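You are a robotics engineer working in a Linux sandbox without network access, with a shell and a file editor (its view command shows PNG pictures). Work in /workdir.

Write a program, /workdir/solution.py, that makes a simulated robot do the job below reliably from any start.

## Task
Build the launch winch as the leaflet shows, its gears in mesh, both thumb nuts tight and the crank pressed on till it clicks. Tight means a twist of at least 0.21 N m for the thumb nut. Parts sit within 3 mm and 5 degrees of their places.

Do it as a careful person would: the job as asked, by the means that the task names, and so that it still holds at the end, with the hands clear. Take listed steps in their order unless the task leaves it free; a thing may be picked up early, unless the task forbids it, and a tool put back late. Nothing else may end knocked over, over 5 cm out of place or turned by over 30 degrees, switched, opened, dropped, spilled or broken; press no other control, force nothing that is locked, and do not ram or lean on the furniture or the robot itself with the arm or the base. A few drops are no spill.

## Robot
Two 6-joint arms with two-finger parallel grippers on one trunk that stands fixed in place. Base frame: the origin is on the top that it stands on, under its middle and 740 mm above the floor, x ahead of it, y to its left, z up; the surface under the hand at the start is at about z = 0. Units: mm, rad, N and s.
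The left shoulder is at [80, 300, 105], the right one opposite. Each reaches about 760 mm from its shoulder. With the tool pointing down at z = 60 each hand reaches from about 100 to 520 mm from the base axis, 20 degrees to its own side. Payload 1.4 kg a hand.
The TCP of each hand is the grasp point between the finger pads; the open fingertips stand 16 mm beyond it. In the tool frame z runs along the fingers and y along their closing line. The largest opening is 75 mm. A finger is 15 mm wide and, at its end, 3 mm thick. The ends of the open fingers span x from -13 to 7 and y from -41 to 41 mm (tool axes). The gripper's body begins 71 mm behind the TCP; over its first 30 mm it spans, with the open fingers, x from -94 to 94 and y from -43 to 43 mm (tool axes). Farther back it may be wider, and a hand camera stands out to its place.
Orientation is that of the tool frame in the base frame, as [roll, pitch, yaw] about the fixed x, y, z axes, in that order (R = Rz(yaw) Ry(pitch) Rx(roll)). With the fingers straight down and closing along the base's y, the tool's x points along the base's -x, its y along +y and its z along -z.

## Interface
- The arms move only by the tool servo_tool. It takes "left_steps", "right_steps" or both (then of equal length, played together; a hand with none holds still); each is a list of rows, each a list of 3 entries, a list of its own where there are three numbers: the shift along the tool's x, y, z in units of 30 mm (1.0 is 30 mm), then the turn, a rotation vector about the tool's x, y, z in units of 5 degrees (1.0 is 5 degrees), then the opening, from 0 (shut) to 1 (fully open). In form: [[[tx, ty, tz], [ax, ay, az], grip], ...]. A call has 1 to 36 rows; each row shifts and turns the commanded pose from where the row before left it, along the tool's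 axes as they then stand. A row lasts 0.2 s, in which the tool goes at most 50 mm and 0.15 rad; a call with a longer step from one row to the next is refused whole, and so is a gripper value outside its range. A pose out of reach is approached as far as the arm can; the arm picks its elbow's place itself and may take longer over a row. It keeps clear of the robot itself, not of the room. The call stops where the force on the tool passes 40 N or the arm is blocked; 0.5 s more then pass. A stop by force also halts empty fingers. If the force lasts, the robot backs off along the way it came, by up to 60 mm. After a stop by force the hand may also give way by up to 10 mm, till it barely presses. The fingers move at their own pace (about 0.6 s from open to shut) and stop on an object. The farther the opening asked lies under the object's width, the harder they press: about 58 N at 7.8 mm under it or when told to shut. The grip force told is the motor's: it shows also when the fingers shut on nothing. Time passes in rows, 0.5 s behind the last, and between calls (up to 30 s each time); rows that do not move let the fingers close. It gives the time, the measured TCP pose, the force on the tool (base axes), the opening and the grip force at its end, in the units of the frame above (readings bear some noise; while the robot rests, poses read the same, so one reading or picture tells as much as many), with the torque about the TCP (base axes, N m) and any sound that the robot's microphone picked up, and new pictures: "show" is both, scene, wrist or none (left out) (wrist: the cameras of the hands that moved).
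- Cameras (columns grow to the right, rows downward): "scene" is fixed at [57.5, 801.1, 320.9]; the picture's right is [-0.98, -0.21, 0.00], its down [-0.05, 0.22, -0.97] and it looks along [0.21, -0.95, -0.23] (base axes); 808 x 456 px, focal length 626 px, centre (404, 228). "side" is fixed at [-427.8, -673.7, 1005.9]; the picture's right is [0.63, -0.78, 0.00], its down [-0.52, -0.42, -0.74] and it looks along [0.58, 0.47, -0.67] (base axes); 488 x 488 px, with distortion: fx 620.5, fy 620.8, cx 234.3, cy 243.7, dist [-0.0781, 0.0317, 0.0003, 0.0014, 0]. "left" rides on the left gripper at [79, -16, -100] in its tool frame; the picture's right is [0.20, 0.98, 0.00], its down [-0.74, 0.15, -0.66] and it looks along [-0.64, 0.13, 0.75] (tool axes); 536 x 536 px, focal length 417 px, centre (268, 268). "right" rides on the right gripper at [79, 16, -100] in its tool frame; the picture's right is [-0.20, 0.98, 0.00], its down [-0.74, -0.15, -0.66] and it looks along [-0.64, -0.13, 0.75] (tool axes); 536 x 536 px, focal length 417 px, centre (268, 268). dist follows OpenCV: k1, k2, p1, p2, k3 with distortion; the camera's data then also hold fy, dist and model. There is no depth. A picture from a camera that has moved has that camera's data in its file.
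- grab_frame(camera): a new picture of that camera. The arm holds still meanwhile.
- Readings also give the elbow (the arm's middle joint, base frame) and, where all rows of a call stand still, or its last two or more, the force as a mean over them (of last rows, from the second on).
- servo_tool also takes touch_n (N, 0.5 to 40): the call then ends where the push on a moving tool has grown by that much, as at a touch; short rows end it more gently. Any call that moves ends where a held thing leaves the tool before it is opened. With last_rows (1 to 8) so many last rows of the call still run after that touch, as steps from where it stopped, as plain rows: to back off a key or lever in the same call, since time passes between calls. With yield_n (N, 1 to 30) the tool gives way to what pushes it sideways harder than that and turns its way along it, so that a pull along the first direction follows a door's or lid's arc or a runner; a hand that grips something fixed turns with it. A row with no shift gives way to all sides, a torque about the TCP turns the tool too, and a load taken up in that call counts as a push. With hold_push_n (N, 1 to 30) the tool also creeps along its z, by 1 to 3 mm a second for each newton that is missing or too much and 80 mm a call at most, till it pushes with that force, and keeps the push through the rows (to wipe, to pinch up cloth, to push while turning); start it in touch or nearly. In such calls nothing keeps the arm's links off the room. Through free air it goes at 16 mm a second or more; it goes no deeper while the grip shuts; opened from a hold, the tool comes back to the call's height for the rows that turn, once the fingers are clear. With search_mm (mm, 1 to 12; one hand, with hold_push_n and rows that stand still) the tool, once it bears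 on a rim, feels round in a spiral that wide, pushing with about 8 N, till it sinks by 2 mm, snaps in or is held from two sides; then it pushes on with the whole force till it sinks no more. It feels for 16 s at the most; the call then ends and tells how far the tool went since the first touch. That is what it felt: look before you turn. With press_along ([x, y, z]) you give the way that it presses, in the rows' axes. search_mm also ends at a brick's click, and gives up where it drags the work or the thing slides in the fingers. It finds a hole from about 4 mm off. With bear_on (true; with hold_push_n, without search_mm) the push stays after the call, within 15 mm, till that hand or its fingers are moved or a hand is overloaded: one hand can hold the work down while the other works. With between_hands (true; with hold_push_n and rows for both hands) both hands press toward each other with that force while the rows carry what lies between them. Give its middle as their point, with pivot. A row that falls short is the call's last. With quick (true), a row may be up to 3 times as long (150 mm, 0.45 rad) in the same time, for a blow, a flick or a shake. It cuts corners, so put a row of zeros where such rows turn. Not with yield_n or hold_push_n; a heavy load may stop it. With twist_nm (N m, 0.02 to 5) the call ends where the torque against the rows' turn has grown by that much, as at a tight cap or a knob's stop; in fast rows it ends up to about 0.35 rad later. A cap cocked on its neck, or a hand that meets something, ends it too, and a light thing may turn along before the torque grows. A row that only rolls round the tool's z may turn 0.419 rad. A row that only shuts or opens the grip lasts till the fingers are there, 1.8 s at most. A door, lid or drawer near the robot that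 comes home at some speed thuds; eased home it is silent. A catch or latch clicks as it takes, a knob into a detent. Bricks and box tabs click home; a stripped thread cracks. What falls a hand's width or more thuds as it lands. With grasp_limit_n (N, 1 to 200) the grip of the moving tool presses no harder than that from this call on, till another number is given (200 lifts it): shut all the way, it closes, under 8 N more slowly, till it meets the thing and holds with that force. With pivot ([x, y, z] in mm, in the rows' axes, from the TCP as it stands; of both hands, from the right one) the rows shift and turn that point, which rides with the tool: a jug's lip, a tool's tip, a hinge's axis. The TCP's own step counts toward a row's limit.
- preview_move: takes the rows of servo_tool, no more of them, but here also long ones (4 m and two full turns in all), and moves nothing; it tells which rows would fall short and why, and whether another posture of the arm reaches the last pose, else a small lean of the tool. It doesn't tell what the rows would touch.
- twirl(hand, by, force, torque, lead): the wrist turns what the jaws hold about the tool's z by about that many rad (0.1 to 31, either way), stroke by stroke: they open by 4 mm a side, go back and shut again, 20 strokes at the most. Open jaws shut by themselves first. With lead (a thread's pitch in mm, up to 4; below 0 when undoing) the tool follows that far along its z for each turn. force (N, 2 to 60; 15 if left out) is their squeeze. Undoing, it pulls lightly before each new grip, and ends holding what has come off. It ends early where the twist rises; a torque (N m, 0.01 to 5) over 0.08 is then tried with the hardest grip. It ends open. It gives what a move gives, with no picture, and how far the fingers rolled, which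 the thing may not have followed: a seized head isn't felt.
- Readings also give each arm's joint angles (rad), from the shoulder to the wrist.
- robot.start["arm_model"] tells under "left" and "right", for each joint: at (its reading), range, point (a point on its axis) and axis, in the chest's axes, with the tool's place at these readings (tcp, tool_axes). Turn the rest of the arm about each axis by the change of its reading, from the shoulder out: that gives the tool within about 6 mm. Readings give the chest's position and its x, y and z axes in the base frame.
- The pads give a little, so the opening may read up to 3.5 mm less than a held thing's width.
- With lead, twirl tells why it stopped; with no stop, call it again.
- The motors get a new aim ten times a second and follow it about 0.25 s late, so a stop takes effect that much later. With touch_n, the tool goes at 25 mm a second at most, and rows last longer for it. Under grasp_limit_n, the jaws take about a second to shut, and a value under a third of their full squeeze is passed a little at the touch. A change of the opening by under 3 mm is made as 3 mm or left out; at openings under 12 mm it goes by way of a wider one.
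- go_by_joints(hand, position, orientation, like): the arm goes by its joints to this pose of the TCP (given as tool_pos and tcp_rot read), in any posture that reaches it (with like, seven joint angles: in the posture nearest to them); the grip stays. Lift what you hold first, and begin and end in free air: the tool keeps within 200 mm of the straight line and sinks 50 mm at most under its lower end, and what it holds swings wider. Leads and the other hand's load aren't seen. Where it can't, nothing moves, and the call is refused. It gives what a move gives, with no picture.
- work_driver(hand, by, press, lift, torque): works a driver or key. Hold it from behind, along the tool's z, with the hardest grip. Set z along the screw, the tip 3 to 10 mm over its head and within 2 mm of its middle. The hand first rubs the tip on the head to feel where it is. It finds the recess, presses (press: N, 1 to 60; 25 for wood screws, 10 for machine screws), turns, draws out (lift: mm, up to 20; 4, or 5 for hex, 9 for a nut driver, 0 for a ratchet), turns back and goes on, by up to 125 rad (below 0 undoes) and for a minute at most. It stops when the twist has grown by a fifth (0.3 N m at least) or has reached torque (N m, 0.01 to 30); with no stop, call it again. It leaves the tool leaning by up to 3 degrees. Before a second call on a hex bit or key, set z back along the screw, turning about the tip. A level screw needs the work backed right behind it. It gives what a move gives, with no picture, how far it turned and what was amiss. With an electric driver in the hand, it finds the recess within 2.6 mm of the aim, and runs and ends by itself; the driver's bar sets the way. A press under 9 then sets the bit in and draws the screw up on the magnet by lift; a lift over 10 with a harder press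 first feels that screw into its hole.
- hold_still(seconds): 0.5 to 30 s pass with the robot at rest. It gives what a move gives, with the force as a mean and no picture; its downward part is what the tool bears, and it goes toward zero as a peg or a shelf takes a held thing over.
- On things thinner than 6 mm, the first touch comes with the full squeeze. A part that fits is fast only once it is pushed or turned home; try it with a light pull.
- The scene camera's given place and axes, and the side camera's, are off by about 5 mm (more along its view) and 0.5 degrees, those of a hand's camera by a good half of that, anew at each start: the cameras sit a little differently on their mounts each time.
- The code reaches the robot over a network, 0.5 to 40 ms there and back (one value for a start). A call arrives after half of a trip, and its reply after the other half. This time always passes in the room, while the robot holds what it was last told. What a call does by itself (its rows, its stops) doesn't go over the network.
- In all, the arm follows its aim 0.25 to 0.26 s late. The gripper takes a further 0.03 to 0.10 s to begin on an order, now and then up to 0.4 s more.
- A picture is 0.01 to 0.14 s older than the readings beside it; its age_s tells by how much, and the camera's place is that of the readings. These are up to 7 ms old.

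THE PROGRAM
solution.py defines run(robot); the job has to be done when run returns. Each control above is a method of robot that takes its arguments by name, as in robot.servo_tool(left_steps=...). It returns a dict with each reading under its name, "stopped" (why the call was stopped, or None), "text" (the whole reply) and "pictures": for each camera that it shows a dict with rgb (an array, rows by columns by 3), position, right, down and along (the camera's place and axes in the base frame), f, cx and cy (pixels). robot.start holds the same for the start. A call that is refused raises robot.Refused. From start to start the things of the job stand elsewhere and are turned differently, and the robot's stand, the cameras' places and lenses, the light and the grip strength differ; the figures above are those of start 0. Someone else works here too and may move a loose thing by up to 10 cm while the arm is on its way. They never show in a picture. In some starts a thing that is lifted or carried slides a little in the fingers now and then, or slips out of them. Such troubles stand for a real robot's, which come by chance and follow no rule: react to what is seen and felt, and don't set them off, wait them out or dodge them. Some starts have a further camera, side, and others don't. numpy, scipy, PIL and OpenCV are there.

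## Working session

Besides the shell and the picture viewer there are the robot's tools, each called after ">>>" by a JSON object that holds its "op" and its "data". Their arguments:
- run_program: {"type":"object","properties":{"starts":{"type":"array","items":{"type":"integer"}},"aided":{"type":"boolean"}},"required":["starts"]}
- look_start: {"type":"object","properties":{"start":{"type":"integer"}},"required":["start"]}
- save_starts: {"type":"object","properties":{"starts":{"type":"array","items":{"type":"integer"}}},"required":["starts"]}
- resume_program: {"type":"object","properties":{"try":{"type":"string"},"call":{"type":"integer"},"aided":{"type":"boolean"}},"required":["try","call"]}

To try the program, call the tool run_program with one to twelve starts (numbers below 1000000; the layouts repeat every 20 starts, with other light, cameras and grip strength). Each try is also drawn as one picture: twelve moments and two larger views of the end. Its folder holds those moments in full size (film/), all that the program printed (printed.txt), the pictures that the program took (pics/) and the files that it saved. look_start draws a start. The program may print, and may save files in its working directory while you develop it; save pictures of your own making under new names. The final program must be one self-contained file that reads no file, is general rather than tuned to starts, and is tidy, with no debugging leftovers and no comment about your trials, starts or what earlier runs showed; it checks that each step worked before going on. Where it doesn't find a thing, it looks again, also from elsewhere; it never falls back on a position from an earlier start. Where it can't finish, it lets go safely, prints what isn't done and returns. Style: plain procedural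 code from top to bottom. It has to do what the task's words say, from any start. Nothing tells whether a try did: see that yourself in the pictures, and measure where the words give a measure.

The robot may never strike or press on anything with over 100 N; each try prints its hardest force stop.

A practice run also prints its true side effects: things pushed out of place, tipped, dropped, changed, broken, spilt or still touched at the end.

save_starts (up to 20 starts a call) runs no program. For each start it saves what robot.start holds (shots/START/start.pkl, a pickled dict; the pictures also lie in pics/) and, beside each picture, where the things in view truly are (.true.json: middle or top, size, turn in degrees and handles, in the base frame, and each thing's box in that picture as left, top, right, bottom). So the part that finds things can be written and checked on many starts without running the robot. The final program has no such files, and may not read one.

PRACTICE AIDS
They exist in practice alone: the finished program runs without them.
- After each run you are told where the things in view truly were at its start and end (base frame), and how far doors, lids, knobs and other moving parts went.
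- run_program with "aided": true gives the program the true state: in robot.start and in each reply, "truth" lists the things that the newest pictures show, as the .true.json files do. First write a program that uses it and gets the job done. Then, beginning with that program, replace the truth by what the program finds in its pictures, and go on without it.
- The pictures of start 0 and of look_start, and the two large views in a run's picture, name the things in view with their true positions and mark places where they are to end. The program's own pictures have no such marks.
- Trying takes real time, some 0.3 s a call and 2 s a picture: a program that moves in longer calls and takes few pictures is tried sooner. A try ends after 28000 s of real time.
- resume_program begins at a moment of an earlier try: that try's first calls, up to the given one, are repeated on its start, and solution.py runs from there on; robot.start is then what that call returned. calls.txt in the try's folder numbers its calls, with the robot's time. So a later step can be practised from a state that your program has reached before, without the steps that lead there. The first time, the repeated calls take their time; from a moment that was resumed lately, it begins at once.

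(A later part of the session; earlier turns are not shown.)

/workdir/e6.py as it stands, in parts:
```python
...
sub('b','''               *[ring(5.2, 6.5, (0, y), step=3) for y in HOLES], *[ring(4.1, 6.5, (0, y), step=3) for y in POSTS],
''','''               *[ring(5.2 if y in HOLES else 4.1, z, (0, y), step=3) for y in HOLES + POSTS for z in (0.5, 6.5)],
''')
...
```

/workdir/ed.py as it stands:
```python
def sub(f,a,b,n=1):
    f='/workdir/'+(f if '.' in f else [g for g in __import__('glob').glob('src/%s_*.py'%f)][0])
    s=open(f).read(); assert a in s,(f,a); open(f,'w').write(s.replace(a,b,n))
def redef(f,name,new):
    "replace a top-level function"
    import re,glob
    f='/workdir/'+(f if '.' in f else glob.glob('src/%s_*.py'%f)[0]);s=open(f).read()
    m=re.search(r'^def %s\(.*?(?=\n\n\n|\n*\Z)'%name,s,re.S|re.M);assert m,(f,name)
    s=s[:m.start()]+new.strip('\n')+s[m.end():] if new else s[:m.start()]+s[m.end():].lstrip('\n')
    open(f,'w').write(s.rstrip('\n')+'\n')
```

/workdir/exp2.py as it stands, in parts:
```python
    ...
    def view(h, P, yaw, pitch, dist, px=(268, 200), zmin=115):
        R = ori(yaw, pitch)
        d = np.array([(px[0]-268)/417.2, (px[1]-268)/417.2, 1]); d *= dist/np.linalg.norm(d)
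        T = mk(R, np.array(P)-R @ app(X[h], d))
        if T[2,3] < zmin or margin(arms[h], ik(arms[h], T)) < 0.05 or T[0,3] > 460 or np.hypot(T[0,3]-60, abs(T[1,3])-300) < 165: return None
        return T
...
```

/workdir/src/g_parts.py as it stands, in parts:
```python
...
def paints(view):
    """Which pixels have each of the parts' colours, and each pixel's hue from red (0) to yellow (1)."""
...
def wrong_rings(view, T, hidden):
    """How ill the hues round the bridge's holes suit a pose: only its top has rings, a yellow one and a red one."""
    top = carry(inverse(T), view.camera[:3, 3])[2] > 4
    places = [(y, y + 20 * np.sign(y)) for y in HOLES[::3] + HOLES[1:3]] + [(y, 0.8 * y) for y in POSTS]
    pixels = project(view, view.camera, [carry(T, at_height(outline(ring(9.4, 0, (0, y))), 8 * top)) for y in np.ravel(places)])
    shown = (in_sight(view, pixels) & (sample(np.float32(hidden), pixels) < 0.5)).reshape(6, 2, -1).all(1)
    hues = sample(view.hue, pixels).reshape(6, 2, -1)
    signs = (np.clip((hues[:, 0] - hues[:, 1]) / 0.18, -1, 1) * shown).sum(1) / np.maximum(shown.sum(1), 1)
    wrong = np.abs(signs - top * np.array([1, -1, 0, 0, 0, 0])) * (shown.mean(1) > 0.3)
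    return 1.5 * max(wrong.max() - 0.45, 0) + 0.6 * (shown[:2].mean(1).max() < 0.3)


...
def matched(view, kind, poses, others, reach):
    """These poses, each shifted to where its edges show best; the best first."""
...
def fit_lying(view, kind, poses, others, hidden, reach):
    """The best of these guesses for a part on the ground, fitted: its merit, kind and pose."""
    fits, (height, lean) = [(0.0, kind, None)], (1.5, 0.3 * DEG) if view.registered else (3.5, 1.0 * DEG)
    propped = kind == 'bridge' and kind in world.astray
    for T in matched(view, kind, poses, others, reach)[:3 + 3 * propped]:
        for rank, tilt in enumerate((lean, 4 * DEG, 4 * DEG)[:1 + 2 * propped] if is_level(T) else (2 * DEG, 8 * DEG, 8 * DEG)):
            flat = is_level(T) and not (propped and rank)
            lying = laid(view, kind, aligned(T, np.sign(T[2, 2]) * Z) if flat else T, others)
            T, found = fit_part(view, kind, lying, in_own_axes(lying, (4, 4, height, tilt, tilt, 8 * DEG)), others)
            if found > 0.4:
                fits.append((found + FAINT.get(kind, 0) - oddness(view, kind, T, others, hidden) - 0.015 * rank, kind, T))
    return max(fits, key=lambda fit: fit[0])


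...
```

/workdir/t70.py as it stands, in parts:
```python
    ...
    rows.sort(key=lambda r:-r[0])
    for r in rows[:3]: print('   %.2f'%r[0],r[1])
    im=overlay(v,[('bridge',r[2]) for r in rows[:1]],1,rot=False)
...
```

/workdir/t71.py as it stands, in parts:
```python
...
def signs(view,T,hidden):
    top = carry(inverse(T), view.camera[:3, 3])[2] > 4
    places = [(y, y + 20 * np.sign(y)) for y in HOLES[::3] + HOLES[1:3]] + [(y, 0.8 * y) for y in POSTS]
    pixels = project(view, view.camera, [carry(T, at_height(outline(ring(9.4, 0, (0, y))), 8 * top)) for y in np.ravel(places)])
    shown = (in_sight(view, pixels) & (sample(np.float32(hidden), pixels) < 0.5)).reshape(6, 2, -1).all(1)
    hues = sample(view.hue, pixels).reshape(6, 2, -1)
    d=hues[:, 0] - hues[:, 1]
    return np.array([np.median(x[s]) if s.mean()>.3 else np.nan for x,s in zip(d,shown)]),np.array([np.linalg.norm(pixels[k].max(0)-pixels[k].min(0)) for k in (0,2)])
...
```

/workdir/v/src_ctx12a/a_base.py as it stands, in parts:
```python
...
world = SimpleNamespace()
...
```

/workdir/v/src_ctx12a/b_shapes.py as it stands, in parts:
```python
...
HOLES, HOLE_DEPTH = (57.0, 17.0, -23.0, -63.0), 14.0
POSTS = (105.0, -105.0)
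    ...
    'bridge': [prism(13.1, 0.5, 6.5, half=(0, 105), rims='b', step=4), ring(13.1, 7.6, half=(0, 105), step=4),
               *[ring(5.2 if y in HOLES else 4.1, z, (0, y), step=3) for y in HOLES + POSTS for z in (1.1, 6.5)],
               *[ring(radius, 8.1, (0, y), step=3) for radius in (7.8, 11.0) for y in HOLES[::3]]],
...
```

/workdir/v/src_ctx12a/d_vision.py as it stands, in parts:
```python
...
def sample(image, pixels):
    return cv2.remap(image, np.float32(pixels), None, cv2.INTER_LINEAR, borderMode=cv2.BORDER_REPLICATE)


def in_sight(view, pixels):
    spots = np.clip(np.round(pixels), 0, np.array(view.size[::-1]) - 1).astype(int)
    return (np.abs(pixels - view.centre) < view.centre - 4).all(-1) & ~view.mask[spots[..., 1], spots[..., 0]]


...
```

View /workdir/v/a.png

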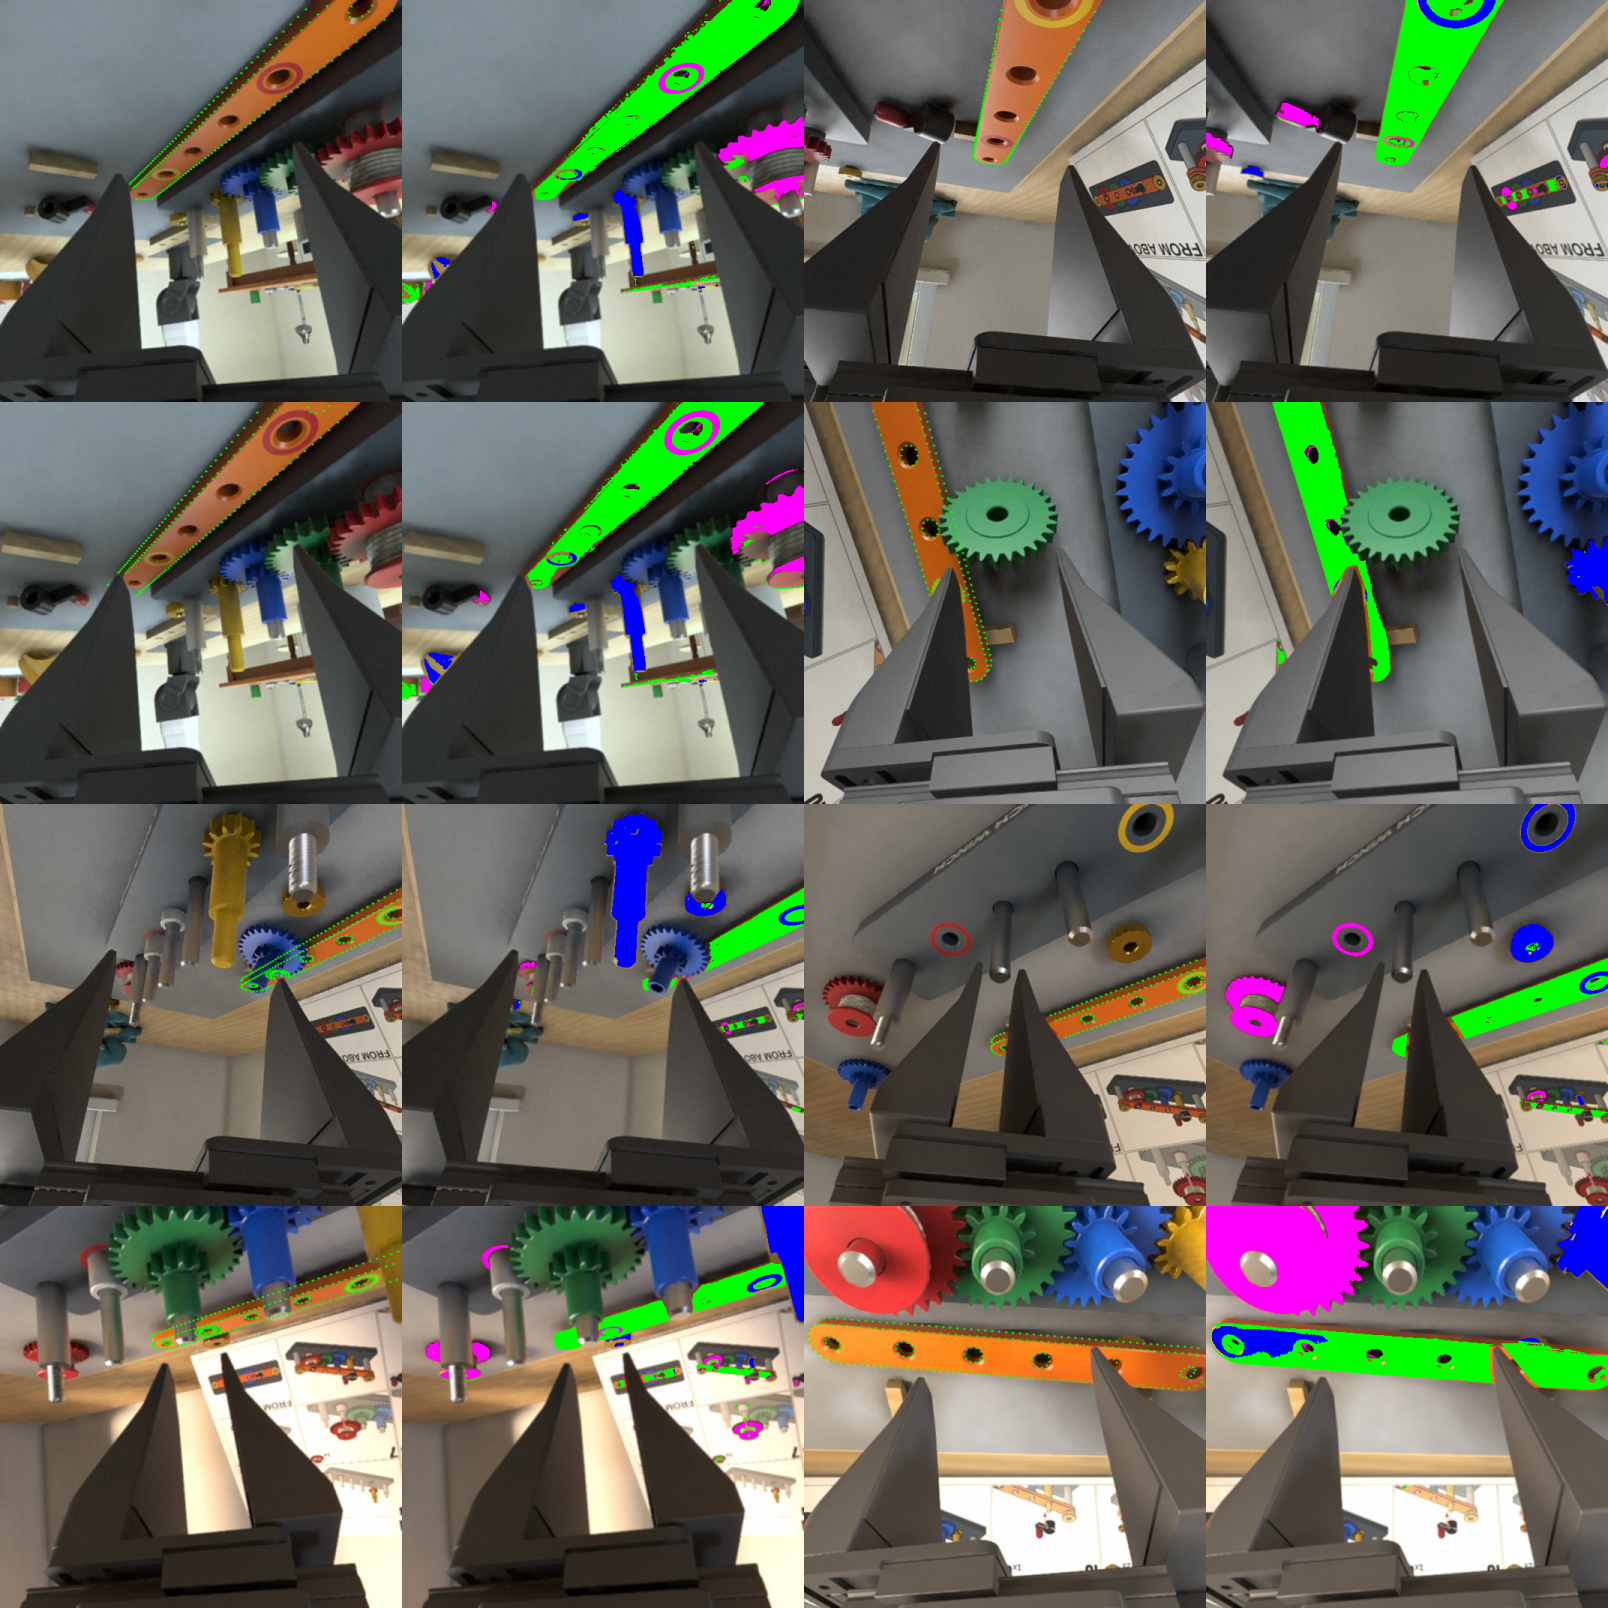

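```bash
cd /workdir && export OMP_NUM_THREADS=1 && python3 - <<'E'
from ed import *
sub('b',"for y in HOLES + POSTS for z in (1.1, 6.5)]","for y in HOLES + POSTS for z in (0.5, 6.5)]")
sub('g',"+ 0.6 * (shown[:2].mean(1).max() < 0.3)","+ 0.6 * (not top and shown[:2].mean(1).max() < 0.3)")
sub('g',"""    shown = (in_sight(view, pixels) & (sample(np.float32(hidden), pixels) < 0.5)).reshape(6, 2, -1).all(1)
""","""    hidden = hidden | view.paints['blue'] | view.paints['green']
    shown = (in_sight(view, pixels) & (sample(np.float32(hidden), pixels) < 0.5)).reshape(6, 2, -1).all(1)
""")
E
time python3 t67.py v/b3.pkl | grep -v "start111.*OFF"
```

```text
time 1.59
astray 0 near 1 {'ok': 8}
astray 0 near 0 {'ok': 50, 'MISS': 1}
astray 1 near 1 {'ok': 77, 'TILT': 5, 'MISS': 18, 'OFF': 8}
astray 1 near 0 {'ok': 92, 'MISS': 17, 'TILT': 4, 'OFF': 18, 'GHOST': 4}
start93 #488 bridge TILT d152 reg m0.83 [-0. -5.  0.] tilt 180/0
start99 #669 bridge MISS d181 reg m0.00 [ 0. -0.  0.] tilt 0/0
start99 #730 bridge MISS d191 reg m0.00 [ 0. -0.  0.] tilt 0/0
start99 #776 bridge MISS d202 reg m0.00 [ 0. -0.  0.] tilt 0/0
start99 #846 bridge TILT d195 reg m0.58 [-1. -3. -0.] tilt 180/0
start99 #862 bridge MISS d184 reg m0.00 [ 0. -0.  0.] tilt 0/0
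start99 #870 bridge MISS d189 reg m0.00 [ 0. -0.  0.] tilt 0/0
start99 #878 bridge MISS d184 reg m0.00 [ 0. -0.  0.] tilt 0/0
start99 #926 bridge TILT d250 reg m0.62 [-1. -3. -0.] tilt 180/0
start99 #956 bridge TILT d142 reg m0.74 [ 0.  2. -2.] tilt 180/0
start106 #539 bridge TILT d165 reg m0.75 [ 0. -4. -4.] tilt 176/13
start106 #550 bridge TILT d253 reg m0.62 [-0. -2. -2.] tilt 163/13
start107 #556 bridge MISS d177 reg m0.00 [ 0. -0.  0.] tilt 0/0
start111 #503 bridge MISS d205 reg m0.00 [ 0. -0.  0.] tilt 0/175
start111 #524 bridge GHOST d318 reg m0.72 [ 75. -58.  13.] tilt 0/0
start111 #530 bridge MISS d185 reg m0.00 [ 0. -0.  0.] tilt 0/175
start111 #534 bridge MISS d195 reg m0.00 [ 0. -0.  0.] tilt 0/175
start111 #536 bridge GHOST d318 reg m0.84 [ 75. -51.  13.] tilt 0/0
start111 #540 bridge GHOST d318 reg m0.84 [ 75. -51.  13.] tilt 0/0
start111 #546 bridge MISS d189 reg m0.00 [ 0. -0.  0.] tilt 0/175
start111 #550 bridge MISS d211 reg m0.00 [ 0. -0.  0.] tilt 0/175
start111 #554 bridge MISS d198 reg m0.00 [ 0. -0.  0.] tilt 0/175
start111 #612 bridge MISS d190 reg m0.00 [ 0. -0.  0.] tilt 0/175
start111 #624 bridge MISS d238 reg m0.00 [ 0. -0.  0.] tilt 0/175
start111 #630 bridge MISS d178 reg m0.00 [ 0. -0.  0.] tilt 0/175
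start111 #643 bridge MISS d186 reg m0.00 [ 0. -0.  0.] tilt 0/175
start111 #649 bridge TILT d339 reg m0.77 [ 0.  0. -3.] tilt 3/175
start111 #651 bridge GHOST d351 reg m0.78 [26.  1. 57.] tilt 0/0
start111 #685 bridge MISS d153 reg m0.00 [ 0. -0.  0.] tilt 0/175
start77 #595 bridge TILT d156 NOREG m0.72 [-2. -4. -6.] tilt 176/0
start77 #649 bridge TILT d388 reg m0.71 [-1. -1. -1.] tilt 0/180
start17 #58 bridge OFF d173 reg m0.92 [ 1. -6. -1.] tilt 180/180
real	6m13.781s
user	12m15.415s
sys	0m2.265s
```

```bash
cd /workdir && export OMP_NUM_THREADS=1 && python3 - <<'E'
from ed import *
sub('g',"""    propped = kind == 'bridge' and kind in world.astray
    for T in matched(view, kind, poses, others, reach)[:3 + 3 * propped]:
""","""    starts, propped = matched(view, kind, poses, others, reach), kind == 'bridge' and kind in world.astray
    if propped:
        starts = [T for up in (1, -1) for T in [start for start in starts if up * start[2, 2] > 0][:3]]
    for T in starts[:3 + 3 * propped]:
""")
E
time python3 t67.py v/b3.pkl | grep -v "start111.*OFF"
```

```text
time 1.56
astray 0 near 1 {'ok': 8}
astray 0 near 0 {'ok': 50, 'MISS': 1}
astray 1 near 1 {'ok': 86, 'TILT': 4, 'OFF': 7, 'MISS': 11}
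astray 1 near 0 {'ok': 97, 'MISS': 12, 'TILT': 5, 'OFF': 18, 'GHOST': 4}
start93 #488 bridge TILT d152 reg m0.83 [-0. -5.  0.] tilt 180/0
start99 #956 bridge TILT d142 reg m0.74 [ 0.  2. -2.] tilt 180/0
start106 #539 bridge TILT d165 reg m0.67 [  1. -10.  -4.] tilt 163/13
start106 #548 bridge TILT d257 reg m0.60 [ 1.  0. -0.] tilt 0/13
start106 #550 bridge TILT d253 reg m0.62 [-0. -2. -2.] tilt 163/13
start111 #503 bridge MISS d205 reg m0.00 [ 0. -0.  0.] tilt 0/175
start111 #512 bridge TILT d408 reg m0.60 [-15.  -0.   9.] tilt 1/175
start111 #524 bridge GHOST d318 reg m0.72 [ 75. -58.  13.] tilt 0/0
start111 #530 bridge MISS d185 reg m0.00 [ 0. -0.  0.] tilt 0/175
start111 #534 bridge MISS d195 reg m0.00 [ 0. -0.  0.] tilt 0/175
start111 #536 bridge GHOST d320 reg m0.82 [ 75. -57.  13.] tilt 0/0
start111 #540 bridge GHOST d318 reg m0.84 [ 75. -51.  13.] tilt 0/0
start111 #546 bridge MISS d189 reg m0.00 [ 0. -0.  0.] tilt 0/175
start111 #550 bridge MISS d211 reg m0.00 [ 0. -0.  0.] tilt 0/175
start111 #554 bridge MISS d198 reg m0.00 [ 0. -0.  0.] tilt 0/175
start111 #612 bridge MISS d190 reg m0.00 [ 0. -0.  0.] tilt 0/175
start111 #624 bridge MISS d238 reg m0.00 [ 0. -0.  0.] tilt 0/175
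start111 #630 bridge MISS d178 reg m0.00 [ 0. -0.  0.] tilt 0/175
start111 #643 bridge MISS d186 reg m0.00 [ 0. -0.  0.] tilt 0/175
start111 #649 bridge TILT d339 reg m0.77 [ 0.  0. -3.] tilt 3/175
start111 #651 bridge GHOST d351 reg m0.78 [26.  1. 57.] tilt 0/0
start111 #685 bridge MISS d153 reg m0.00 [ 0. -0.  0.] tilt 0/175
start77 #595 bridge TILT d156 NOREG m0.72 [-2. -4. -6.] tilt 176/0
start77 #649 bridge TILT d388 reg m0.71 [-1. -1. -1.] tilt 0/180
real	6m26.357s
user	12m5.245s
sys	0m2.468s
```

```bash
cd /workdir && cat src/m_job.py src/i_plan.py
```

```text
# ---------------------------------------------------------------- the job

SHAFT_FOOT = PLATE_TOP - HOLE_DEPTH
AXLE_TOP, PINION_TOP, BRIDGE_TOP = SHAFT_FOOT + 70, SHAFT_FOOT + 84, POST_TOP + 8
ATTEMPTS = 12


def make_step(kind, y, seat, mouth, driver=None):
    """A part, its place along the frame, and its foot's height where it comes to rest and where it engages."""
    return SimpleNamespace(kind=kind, y=y, seat=seat, mouth=mouth, driver=driver)


STEPS = [*[make_step('axle', y, SHAFT_FOOT, PLATE_TOP) for y in HOLES[1:]],
         make_step('pinion', HOLES[0], SHAFT_FOOT, PLATE_TOP),
         make_step('short spacer', HOLES[2], PLATE_TOP, AXLE_TOP),
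         make_step('tall spacer', HOLES[3], PLATE_TOP, AXLE_TOP),
         make_step('blue gear', HOLES[1], PLATE_TOP, AXLE_TOP, driver='pinion'),
         make_step('green gear', HOLES[2], PLATE_TOP + 9, AXLE_TOP, driver='blue gear'),
         make_step('drum', HOLES[3], PLATE_TOP + 18, AXLE_TOP, driver='green gear'),
         make_step('bridge', 0, POST_TOP, PINION_TOP),
         *[make_step('nut', y, BRIDGE_TOP + THREAD, STUD_TOP) for y in POSTS],
         make_step('crank', HOLES[0], BRIDGE_TOP + 2.4 + SNAP, PINION_TOP)]
FASTEN = {'nut': screw_down, 'crank': press_home}


def goal_of(step):
    """A step's goal; a gear is to come with its gaps facing its driver's teeth."""
    seat, entry = board_pose() @ pose((0, step.y, step.seat)), step.mouth - step.seat
    if step.driver:
        driver = next(part for part in world.parts if part.fixed and part.kind == step.driver)
        phase = wrapped(heading((inverse(board_pose()) @ driver.pose)[:3, 0]) + FIRST_TOOTH[12] + np.pi / 2, 2 * np.pi / 12)
        return make_goal(seat @ spin(Z, np.pi / 2 - phase * 12 / 28 - FIRST_TOOTH[28] - np.pi / 28), entry, period=2 * np.pi / 28)
    return make_goal(seat, entry, (0,), 2 * np.pi) if step.kind == 'bridge' else make_goal(seat, entry)


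def fetch(kind, goal):
    """Takes a part of this kind so that it can go to its goal, by way of free spots if need be. Gives the arm."""
    relays = 0
    for _ in range(10):
        part = locate(kind, goal_pose(goal)[:3, 3])
        plan = plan_carry(part, goal)
        if not plan or plan.cost > UNCLEAR and relays < 3:
            if part.distance > NEAR:
                inspect(part)
                continue
            plan = (cheapest((plan, best_relay(part, goal, GAP)))
                    or plan_carry(part, goal, NARROW_GAP) or best_relay(part, goal, NARROW_GAP))
        if not plan or tries_at(part) == 5 and not is_level(part.pose):
            shove(part)
            continue
        pick_up(part, plan)
        if plan.goal is goal:
            return plan.arm
        put_down(plan.arm, plan.goal)
        relays += 1
    raise Trouble(f'the {kind} cannot be brought within reach')


def confirm(part, view=None):
    """Makes sure that a fitted part is in its place, by this picture or by some closer ones."""
    denials = 0
    for _ in range(7):
        if view and check_place(view, part):
            return
        denials += bool(view and view.registered)
        if denials > 3:
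            forget(part)
            gone_astray(part.kind, place_of(part))
            raise Trouble(f'the {part.kind} has not stayed in its place')
        view = look_closely(place_of(part))
    raise Trouble(f'the place of the {part.kind} is not to be made out')


def note_fitted(part, step):
    """Enters a part as a step's, in its place."""
    part.pose = aligned(part.pose, Z)
    part.pose[:3, 3] = carry(board_pose(), (0, step.y, step.seat))
    part.fixed, part.step, world.tried = True, step, []
    if step.kind != 'axle' or sum(axle.kind == 'axle' and (axle.fixed or in_rack(axle)) for axle in world.parts) > 2:
        world.astray.discard(step.kind)


def fallen_into_place(step):
    """A step's part if it was lost near its place and a close look shows it there; else None."""
    seat = goal_pose(goal_of(step))
    if step.kind not in world.astray or world.missed is None or np.linalg.norm((world.missed - seat[:3, 3])[:2]) > 40:
        return None
    view = look_closely(carry(seat, middle_of(step.kind)))
    there = [part for part in loose_parts(step.kind) if np.linalg.norm(part.pose[:3, 3] - seat[:3, 3]) < 6]
    others = [(kind, T) for kind, T in obstacles() if not any(T is part.pose for part in there)]
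    for yaw in (ANY_WAY if step.kind == 'crank' else [0]) if view else ():
        T, merit = stands_at(view, step.kind, seat @ spin(Z, yaw), others)
        if merit > 0.7 and abs(T[2, 3] - seat[2, 3]) < 2.5:
            for part in there:
                forget(part)
            world.parts.append(new_part(step.kind, T))
            note_fitted(world.parts[-1], step)
            return world.parts[-1]
    return None


def set_in(step):
    """Fetches a step's part, fits it, and sees that it stays there."""
    goal = goal_of(step)
    arm = fetch(step.kind, goal)
    bring(arm, goal)
    engage(arm, goal)
    slide_home(arm, goal)
    part = let_go(arm, 24 + goal.entry / 4)
    note_fitted(part, step)
    confirm(part, look(arm, about=False))
    return part


def do_step(step):
    """Does what is left of one step of the leaflet."""
    part = next((part for part in world.parts if part.step is step), None)
    if part:
        confirm(part)
    else:
        part = fallen_into_place(step) or set_in(step)
    if step.kind in FASTEN:
        FASTEN[step.kind](part)


def persist(action, *arguments):
    """Does something, trying again after a mishap."""
    for attempt in range(ATTEMPTS):
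        try:
            if attempt:
                recover()
            return action(*arguments)
        except (Trouble, world.robot.Refused, ValueError, cv2.error) as trouble:
            print(f'Trying again: {trouble}.')
            if world.aim:
                world.aim[0].failures.append(world.aim[1])
            world.aim = None
    raise Trouble('there were too many mishaps')


def recover():
    """After a mishap: notes a part that was lost, lifts the hands clear and sets down what they still hold."""
    allow_for_shift()
    for arm in world.arms.values():
        if arm.held and not holding(arm):
            gone_astray(arm.held.kind, held_pose(arm)[:3, 3])
            arm.held = None
        if not arm.held and world.reply[arm.hand + '_grasp_force'] > 5:
            set_opening(arm, opening_of(arm) + GAP)
        lowest = carry(tool_now(arm), moving_balls(arm, opening_of(arm))[:, :3])[:, 2].min()
        if not arm.parked and lowest < PINION_TOP + 10:
            lift_out(arm, PINION_TOP + 10 - lowest)
        if arm.held:
            set_aside(arm)


def begin(robot):
    """Sets up what is known of the arms and their cameras."""
    start = robot.start
    world.robot, world.reply, world.parts, world.pictures, world.sounds = robot, start, [], 0, ''
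    world.board_found, world.astray, world.missed, world.tried, world.aim = False, set(), None, [], None
    world.chance = np.random.default_rng(0)
    world.state = np.zeros(2 * ARM_STATES + 4)
    world.doubt = np.diag(np.r_[ARM_DOUBT, ARM_DOUBT, BOARD_DOUBT] ** 2)
    world.arms = {hand: make_arm(start, hand) for hand in HANDS}
    world.farthest = max(read_tool(hand)[0, 3] for hand in HANDS) + 40
    for arm in world.arms.values():
        view = make_view(arm, start['pictures'][arm.hand])
        calibrate_mount(arm, [view])
        place_view(view)
        arm.lens = SimpleNamespace(size=view.size, focal=view.focal, centre=view.centre, mask=view.mask)


def clear_away():
    for arm in world.arms.values():
        park(arm)


def run(robot):
    begin(robot)
    undone = list(STEPS)
    try:
        persist(get_bearings)
        persist(survey)
        while undone:
            persist(do_step, undone[0])
            undone.pop(0)
        print('The winch is built.')
    except Trouble as trouble:
        print(f'Giving up, as {trouble}. Not done: ' + ', '.join(step.kind for step in undone))
    try:
        if undone:
            persist(recover)
        persist(clear_away)
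    except Trouble:
        print('The hands could not be taken clear.')
# ---------------------------------------------------------------- planning a carry

ANY_WAY, LENGTHWISE = np.arange(0, 360, 15) * DEG, np.array([0, 180]) * DEG


def grip(width, height, beyond, at=(0, 0), turn=None, headings=ANY_WAY, fits=True):
    """A place to hold a part by: its width, its axes in the part's, how far beyond the TCP it lies, whether it serves for fitting."""
    return SimpleNamespace(width=width, frame=pose((*at, height), 0 * Z if turn is None else turn), beyond=beyond,
                           headings=headings, flat=turn is not None, fits=fits)


BY_WHEEL = grip(60, 4.2, 5, fits=False)
BY_FACES = [grip(7.6, 3.8, 5, turn=unit(np.array([1, side, side])) * 120 * DEG, headings=LENGTHWISE, fits=False) for side in (1, -1)]
BY_ENDS = [grip(26, 4, beyond, (0, y), Z * np.pi / 2, LENGTHWISE, fits=False) for beyond in (7, 11) for y in (97, -97)]
GRIPS = {
    'axle': [grip(10, 52, 5), grip(10, 60, 11), grip(10, 42, 11)],
    'pinion': [grip(15.8, 50, 5), grip(10, 75, 11), grip(15.8, 45, 11)],
    'short spacer': [grip(18, 6.3, 11.5)],
    'tall spacer': [grip(18, 11, 8)],
    'blue gear': [grip(16, 33, 5), grip(16, 38, 9), BY_WHEEL],
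    'green gear': [grip(16, 28, 7.5), grip(16, 31, 10), BY_WHEEL],
    'drum': [grip(38.2, 25.6, 7), grip(38.2, 25.6, 10), grip(30.2, 16, 9), BY_WHEEL],
    'bridge': [grip(26, 4, beyond, (0, y), Z * np.pi / 2, LENGTHWISE, fits=not y)
               for beyond, y in ((8, 0), (12, 0), (12, 45), (12, -45))] + BY_ENDS[2:] + BY_FACES,
    'nut': [grip(27, 9.4, 9.5), grip(27, 9.4, 12.5, fits=False)],
    'crank': [grip(21.4, 11, 8, headings=LENGTHWISE), grip(12.8, 29.5, 11, (KNOB, 0)),
              *[grip(17, 8.5, 9, turn=X * side * np.pi / 2, headings=LENGTHWISE) for side in (1, -1)]],
}
LEANS, BEST_LEAN = range(-176, 181, 8), 8 * DEG
EITHER_WAY_UP = ('axle', 'short spacer', 'tall spacer')
# From what tilt, in degrees, a part surely settles on its foot when it is let go.
SETTLES = {'blue gear': 48, 'green gear': 52, 'drum': 48, 'nut': 20, 'short spacer': 35, 'tall spacer': 14, 'crank': 10}
PROPPED = 52
GAP, NARROW_GAP, HOVER = 7.0, 3.5, 24.0
# Beyond these leans the camera shows badly where a part is that is being fitted, which costs so much.
CLEAR_LEANS, UNCLEAR = (-27 * DEG, 50 * DEG), 20.0


def make_goal(T, entry, headings=ANY_WAY, period=0.0, swings=(0,), askew=0.35, holds=None):
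    """Where a part is to go, how far above that it starts to engage, and how it may be turned there.

    headings are turns about its own axis, swings about the upright. If its heading matters,
    period tells after what angle it fits again. askew bounds the slope of the fingers' closing line.
    holds, if given, are the only grips that serve.
    """
    turns = [inverse(T) @ turned_about(T, T[:3, 3], swing * Z) @ spin(Z, angle) for swing in swings for angle in headings]
    return SimpleNamespace(at=inverse(board_pose()) @ T, entry=entry, turns=np.array(turns), period=period, askew=askew, holds=holds)


def goal_pose(goal):
    return board_pose() @ goal.at


def plain_pose(part):
    """A part's pose without the turn about its own axis, where that doesn't matter for a grasp."""
    if part.kind in ('bridge', 'crank') or part.pose[2, 2] < -0.9:
        return part.pose
    return aligned(pose(part.pose[:3, 3]), part.pose[:3, 2])


def lean_of(tools):
    return np.arctan2(-tools[..., 2, 0], -tools[..., 2, 2])


def way_out(tools):
    """The direction nearest to straight up in which the open fingers can leave a part."""
    closing = tools[..., :3, 1]
    return unit(Z - closing * closing[..., 2:])


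def moved_out(tools, distance):
    tools = tools.copy()
    tools[..., :3, 3] += distance * way_out(tools)
    return tools


def tips_lack(arm, tools, opening, things):
    """How much higher these tool poses have to be for the fingertips to clear what is under them."""
    tips = hand_balls(arm, opening)[:24]
    return np.maximum(1.2 - np.minimum(room_over_ground(tools, tips), room_from(things, tools, tips)), 0)


def awkwardness(arm, stages, opening, things):
    """A cost for each of many tool poses, taken through these stages; inf where out of reach or blocked."""
    balls = hand_balls(arm, opening)
    tips, rest = balls[balls[:, 2] > 8], balls[balls[:, 2] <= 8]
    joints = [readings_for(arm, tools) for tools in stages]
    slack = np.min([leeway(arm, each) for each in joints], axis=0)
    costs = np.where(slack > JOINT_MARGIN, 0.15 / np.maximum(slack, 0.01), np.inf)
    room, guard = np.full((2, len(costs)), 30.0)
    for tools, each in zip(stages, joints):
        live = np.isfinite(costs)
        if live.any():
            at = tools[live]
            room[live] = np.min([room[live], room_from(things, at, rest), room_over_ground(at, rest),
                                 room_in_bounds(at, rest) + 8], axis=0)
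            guard[live] = np.minimum(guard[live], room_from_robot(arm, each[live], opening))
            touching = np.minimum(room_from(things, at, tips), room_over_ground(at, tips)) < 0.2
            costs[np.flatnonzero(live)[touching | (room[live] < 2.5) | (guard[live] < TIGHTEST)]] = np.inf
    costs += sum(setback(arm, tools) for tools in (stages[0], stages[-1])) + np.maximum(20 - guard, 0) ** 2 / 200
    return costs + 6 / np.maximum(room, 1) + np.abs(lean_of(stages[0]) - BEST_LEAN) / (32 * DEG) + 3 * np.abs(stages[0][:, 2, 1])


def best_place(arm, in_hand, width, goal, things):
    """The cost and the tool's pose for the best way to bring a part, held like this, to its goal."""
    tools = goal_pose(goal) @ goal.turns @ inverse(in_hand)
    tools = tools[(np.abs(tools[:, 2, 1]) < goal.askew) & (tools[:, 2, 2] < (0 if goal.entry or goal.holds else -0.55))]
    if not len(tools):
        return np.inf, None
    lack = np.minimum(tips_lack(arm, tools, width + GAP, things), 4.0)
    stages = [shifted(tools, up * Z) for up in np.linspace(0, goal.entry + HOVER, 3 + int(goal.entry / 20))]
    stages[0][:, 2, 3] += lack
    costs = awkwardness(arm, stages, width + GAP, things) + lack / 2
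    beyond = np.maximum(CLEAR_LEANS[0] - lean_of(tools), lean_of(tools) - CLEAR_LEANS[1]) * (goal.entry > 0)
    costs += np.where(beyond > 0, UNCLEAR + 0.3 * beyond / DEG, 0)
    lens = SimpleNamespace(**vars(arm.lens))
    lens.mask = hand_mask(lens, arm, width)
    marks = carry(board_pose(), edges_of('frame', np.eye(4), 500 * Z)[0][::4])
    for i in np.flatnonzero(costs < costs.min() + 2):
        camera = shifted(tools[i], goal.entry * Z) @ camera_mount(arm)
        near = np.linalg.norm(marks - camera[:3, 3], axis=1) < 300
        costs[i] += 20 / (10 + (in_sight(lens, project(lens, camera, marks)) & near).sum())
    return costs.min(), tools[costs.argmin()]


def best_carry(part, goal, gap, arms, but):
    """The easiest way for one hand to take a part to its goal, its fingers passing it by this gap; or None."""
    things, plain, best = obstacles(but or part), plain_pose(part), None
    options = [(abs(lean * DEG - BEST_LEAN) / (16 * DEG) * is_level(plain) + 0.6 * min(rank, 1), rank, lean, hold)
               for lean in LEANS for rank, hold in enumerate(goal.holds or GRIPS[part.kind]) if hold.fits or not goal.entry]
    for least, rank, lean, hold in sorted(options, key=lambda option: option[0]):
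        if best and best.cost < least + 0.9:
            break
        tools = plain @ hold.frame @ np.array([tool_turn(yaw, lean * DEG) for yaw in hold.headings]) @ pose(-hold.beyond * Z)
        tools = tools[(tools[:, 2, 2] < -0.5) & (np.abs(tools[:, 2, 1]) < 0.5)]
        for arm in (arms or world.arms.values()) if len(tools) else ():
            lack = tips_lack(arm, tools, hold.width + 2 * gap, things)
            picks = moved_out(tools, lack[:, None])
            fitting = (lack < 3.5) & (room_from([(part.kind, plain)], picks, hand_balls(arm, hold.width + 3)) > 0.5)
            if not fitting.any():
                continue
            picks, lack = picks[fitting], lack[fitting]
            costs = awkwardness(arm, [moved_out(picks, up) for up in (0, 18, 40)], hold.width + 2 * gap, things)
            alike = picks[:, :3, 0] @ tool_now(arm)[:3, 0]
            sight = np.linspace((0, 0, hold.beyond, 0), (*arm.mount[:3, 3] - 40 * Z, 0), 14)[2:-3]
            costs += np.maximum(2 - room_from(things, picks, sight) / 8, 0)
            costs += 0.6 * min(rank, 1) + lack / 4 + 0.2 * (1 - alike) - 0.7 * (alike > np.cos(6 * DEG))
            for i in np.argsort(costs)[:3 if part.kind in ('crank', 'bridge') else 1]:
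                if costs[i] < (best.cost if best else np.inf):
                    cost = costs[i] + best_place(arm, inverse(picks[i]) @ plain, hold.width, goal, things)[0]
                    if cost < (best.cost if best else np.inf):
                        best = SimpleNamespace(cost=cost, arm=arm, tool=picks[i], pose=part.pose, hold=hold, goal=goal, gap=gap)
    return best


def plan_carry(part, goal, gap=GAP, arms=None, but=None):
    """The best carry; a lying part whose ends are alike is taken to lie whichever way round suits better."""
    plan = best_carry(part, goal, gap, arms, but)
    if part.kind in EITHER_WAY_UP and abs(part.pose[2, 2]) < 0.7:
        twin = new_part(part.kind, part.pose @ pose(2 * middle_of(part.kind), np.pi * X))
        other = best_carry(twin, goal, gap, arms, but or part)
        if other and (not plan or other.cost < plan.cost):
            plan = other
    return plan


def free_spots(part):
    """Spots on the mat where a part has room round it."""
    spots = np.array([board_pose() @ pose((*xy, BOARD_TOP)) for xy in BOARD_MIDDLE + grid(300, 20)
                      if (np.abs(xy - BOARD_MIDDLE) < BOARD_HALF - 45).all()])
    girth = max(p.radius for p in solids(part.kind)) if part.pose[2, 2] > 0.5 else 30
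    return spots[room_from(obstacles(but=part), spots, np.array([[0, 0, 8, girth], [0, 0, 40, girth]])) > 22, :3, 3]


def resting(kind, turn, spot):
    """A part in this orientation with its middle over a spot that it rests on."""
    T = pose(-carry(turn, middle_of(kind))) @ turn
    return shifted(T, spot - carry(T, skin(kind))[:, 2].min() * Z)


def bridge_rest(roll):
    """The goal for laying the bridge on its rests, rolled by so many degrees, so that it settles in their middle."""
    T = resting('bridge', spin(Y, roll * DEG), BRIDGE_REST + 8 * np.sin(roll * DEG) * X)
    return make_goal(board_pose() @ T, 0, LENGTHWISE, askew=0.7 if roll == PROPPED else 0.35)


def bridge_on_end(side, yaw):
    """The goal for standing the bridge just beyond one of its rests, its underside leaning toward them."""
    turn = spin(X, -side * 84 * DEG) @ spin(Z, yaw)
    return make_goal(board_pose() @ resting('bridge', turn, (BRIDGE_REST[0], side * 96, BOARD_TOP)), 0, (0,), holds=BY_ENDS)


def standing_stops(kind, spot):
    """Goals for standing a part on a spot: upright, or so little tilted that it settles."""
    stops = [make_goal(pose(spot), 0)]
    if kind in SETTLES:
        headings = np.array([-105, -90, -75, 75, 90, 105]) * DEG if kind == 'crank' else ANY_WAY
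        stops.append(make_goal(resting(kind, spin(Y, SETTLES[kind] * DEG), spot), 0, headings, swings=ANY_WAY[::2]))
    return stops


def lying_stops(part, spot, outward):
    """Goals for laying a part on a spot so that it points another way."""
    turn = pose(turn=turn_of(plain_pose(part)))
    return [make_goal(resting(part.kind, spin(Z, outward + way - heading(turn[:3, 2])) @ turn, spot), 0,
                      (0,) if part.kind == 'crank' else ANY_WAY) for way in (0, np.pi)]


def on_its_head(part):
    return part.pose[2, 2] < -0.7 and part.kind not in EITHER_WAY_UP and (part.kind == 'crank' or part.pose[2, 2] < -0.9)


def tipping_stops(part, spot):
    """Goals for letting a part go that lies on its head, so far tipped that it falls on its side; the surest first."""
    if part.kind != 'crank':
        return [make_goal(resting(part.kind, spin(Y, (TILTS[part.kind][-2] + less) * DEG), spot), 0, swings=ANY_WAY[::2])
                for less in (0, 7, 14)]
    turn = pose(turn=turn_of(part.pose))
    return [make_goal(resting('crank', spin(unit(turn[:3, 0] * [1, 1, 0]), roll * DEG) @ turn, spot), 0, (0,), swings=ANY_WAY[::2], askew=0.7)
            for roll in (38, -38, 28, -28)]


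def cheapest(plans):
    return min(filter(None, plans), key=lambda plan: plan.cost, default=None)


def relay_spots(part, goal):
    """Free spots that are handy between a part and its goal, well apart, the handiest first."""
    def reach(point):
        return np.array([np.linalg.norm((point - arm.points[0])[:2]) for arm in world.arms.values()])

    def stretch(spot):
        ends = place_of(part), goal_pose(goal)[:3, 3]
        return sum(np.maximum(reach(spot), reach(end)).min() + 0.3 * abs(reach(spot)[reach(end).argmin()] - 320)
                   for end in ends) + 0.1 * np.linalg.norm(spot - ends[0])

    spots = []
    for spot in sorted(free_spots(part), key=stretch):
        if len(spots) < 8 and all(np.linalg.norm(spot - other) > 55 for other in spots):
            spots.append(spot)
    return spots


def best_relay(part, goal, gap):
    """A carry to a free spot from where the part can go on to its goal or is nearer to that; or None."""
    def via(first, onward, otherwise):
        first.cost = first.cost / 2 + (onward.cost if onward else otherwise)
        return first

    if part.kind == 'bridge':
        stops = ([bridge_on_end(side, yaw) for side in (1, -1) for yaw in LENGTHWISE] if on_its_head(part)
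                 else [bridge_rest(roll) for roll in (0, PROPPED)])
        return cheapest(plan_carry(part, stop, gap) for stop in stops) or plan_carry(part, bridge_rest(180), gap)
    spots, relays = relay_spots(part, goal), []
    if on_its_head(part):
        plans = (plan_carry(part, stop, gap) for stops in zip(*[tipping_stops(part, spot) for spot in spots[:4]]) for stop in stops)
        return next(filter(None, plans), None)
    for rank, spot in enumerate(spots if part.kind != 'axle' else ()):
        first = cheapest(plan_carry(part, stop, gap) for stop in standing_stops(part.kind, spot))
        if first:
            relays.append(via(first, plan_carry(new_part(part.kind, pose(spot)), goal, but=part), 60 + rank))
        if rank > 0 and any(relay.cost < UNCLEAR for relay in relays):
            return cheapest(relays)
    for rank, spot in enumerate(spots if part.pose[2, 2] < 0.7 else ()):
        foot = min((arm.points[0] for arm in world.arms.values()), key=lambda point: np.linalg.norm(point - spot))
        for stop in lying_stops(part, spot, heading(spot - foot)):
            first, there = plan_carry(part, stop, gap), new_part(part.kind, goal_pose(stop))
            onward = [goal] if part.kind == 'axle' else standing_stops(part.kind, spot)
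            if first:
                relays.append(via(first, cheapest(plan_carry(there, each, but=part) for each in onward), 70 + rank))
        if rank > 0 and any(relay.cost < 50 for relay in relays):
            break
    return cheapest(relays)
```

```bash
cd /workdir && export OMP_NUM_THREADS=1 && sed -i 's/    for r in rows\[:3\]: print/    for r in rows[:1]+[r for r in rows if r[2][2,2]*rows[0][2][2,2]<0][:2]: print/' t70.py && python3 t70.py 027_start93:488 027_start99:956 023_start77:595 027_start106:539| cut -c1-150
```

```text
027_start93:488 astray True [array([130.,   2.,  23.])] [(72, '[130.2 -68.9 18.7 | 0.0 0.0 yaw 0.6]', '[129.3 16.1 25.2 | 0.0 0.0 yaw -179.4]')]
   0.83 found 0.88 odd 0.05 col 0.86 rings 0.00 shown 0.73 [129.6 -3.4 26.3 | 2.4 0.3 yaw 0.4] up0
   0.83 found 0.85 odd 0.02 col 0.87 rings 0.00 shown 0.70 [129.8 1.1 18.3 | -1.5 0.2 yaw 0.3] up1
   0.83 found 0.85 odd 0.02 col 0.87 rings 0.00 shown 0.70 [129.8 1.1 18.3 | -1.5 0.2 yaw 0.3] up1
027_start99:956 astray True [array([ 55., -18.,  13.])] [(48, '[56.3 -14.3 8.4 | 0.0 0.0 yaw -3.2]', '[59.4 40.6 14.9 | 0.0 -0.0 yaw 176.8]'), (108, '
   0.74 found 0.81 odd 0.07 col 0.80 rings 0.00 shown 0.33 [55.1 -16.2 13.8 | 0.0 -0.1 yaw -4.0] up0
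   0.42 found 0.96 odd 0.54 col 0.00 rings 0.00 shown 0.36 [54.8 -17.4 7.3 | -0.0 0.0 yaw -4.0] up1
   0.40 found 0.95 odd 0.55 col 0.00 rings 0.00 shown 0.36 [55.0 -17.4 7.6 | -1.9 0.2 yaw -4.0] up1
023_start77:595 astray True [array([133.,   5.,  23.])] [(76, '[129.7 -59.0 18.7 | 0.0 0.0 yaw 0.3]', '[129.2 31.0 25.2 | 0.0 0.0 yaw -179.7]'), (72, 
   0.72 found 0.88 odd 0.16 col 0.88 rings 0.00 shown 0.64 [130.3 0.8 20.3 | 3.2 0.8 yaw 0.2] up0
   0.59 found 0.71 odd 0.12 col 0.88 rings 0.00 shown 0.64 [130.7 5.4 12.5 | -3.3 0.2 yaw 0.1] up1
   0.58 found 0.70 odd 0.12 col 0.88 rings 0.00 shown 0.64 [130.7 5.4 12.5 | -3.3 0.2 yaw 0.1] up1
027_start106:539 astray True [array([100.,   1.,  23.])] [(72, '[104.7 -63.5 18.7 | 0.0 0.0 yaw 5.1]', '[97.2 21.2 25.2 | 0.0 0.0 yaw -174.9]'), (100,
   0.70 found 0.76 odd 0.06 col 0.82 rings 0.00 shown 0.75 [100.1 -9.4 22.5 | 16.5 0.1 yaw 4.6] up0
   0.57 found 0.63 odd 0.06 col 0.80 rings 0.00 shown 0.73 [102.2 -8.7 12.9 | -11.5 0.7 yaw 4.5] up1
   0.52 found 0.78 odd 0.26 col 0.81 rings 0.00 shown 0.71 [100.7 -3.5 15.5 | -4.7 1.4 yaw 4.3] up1
```

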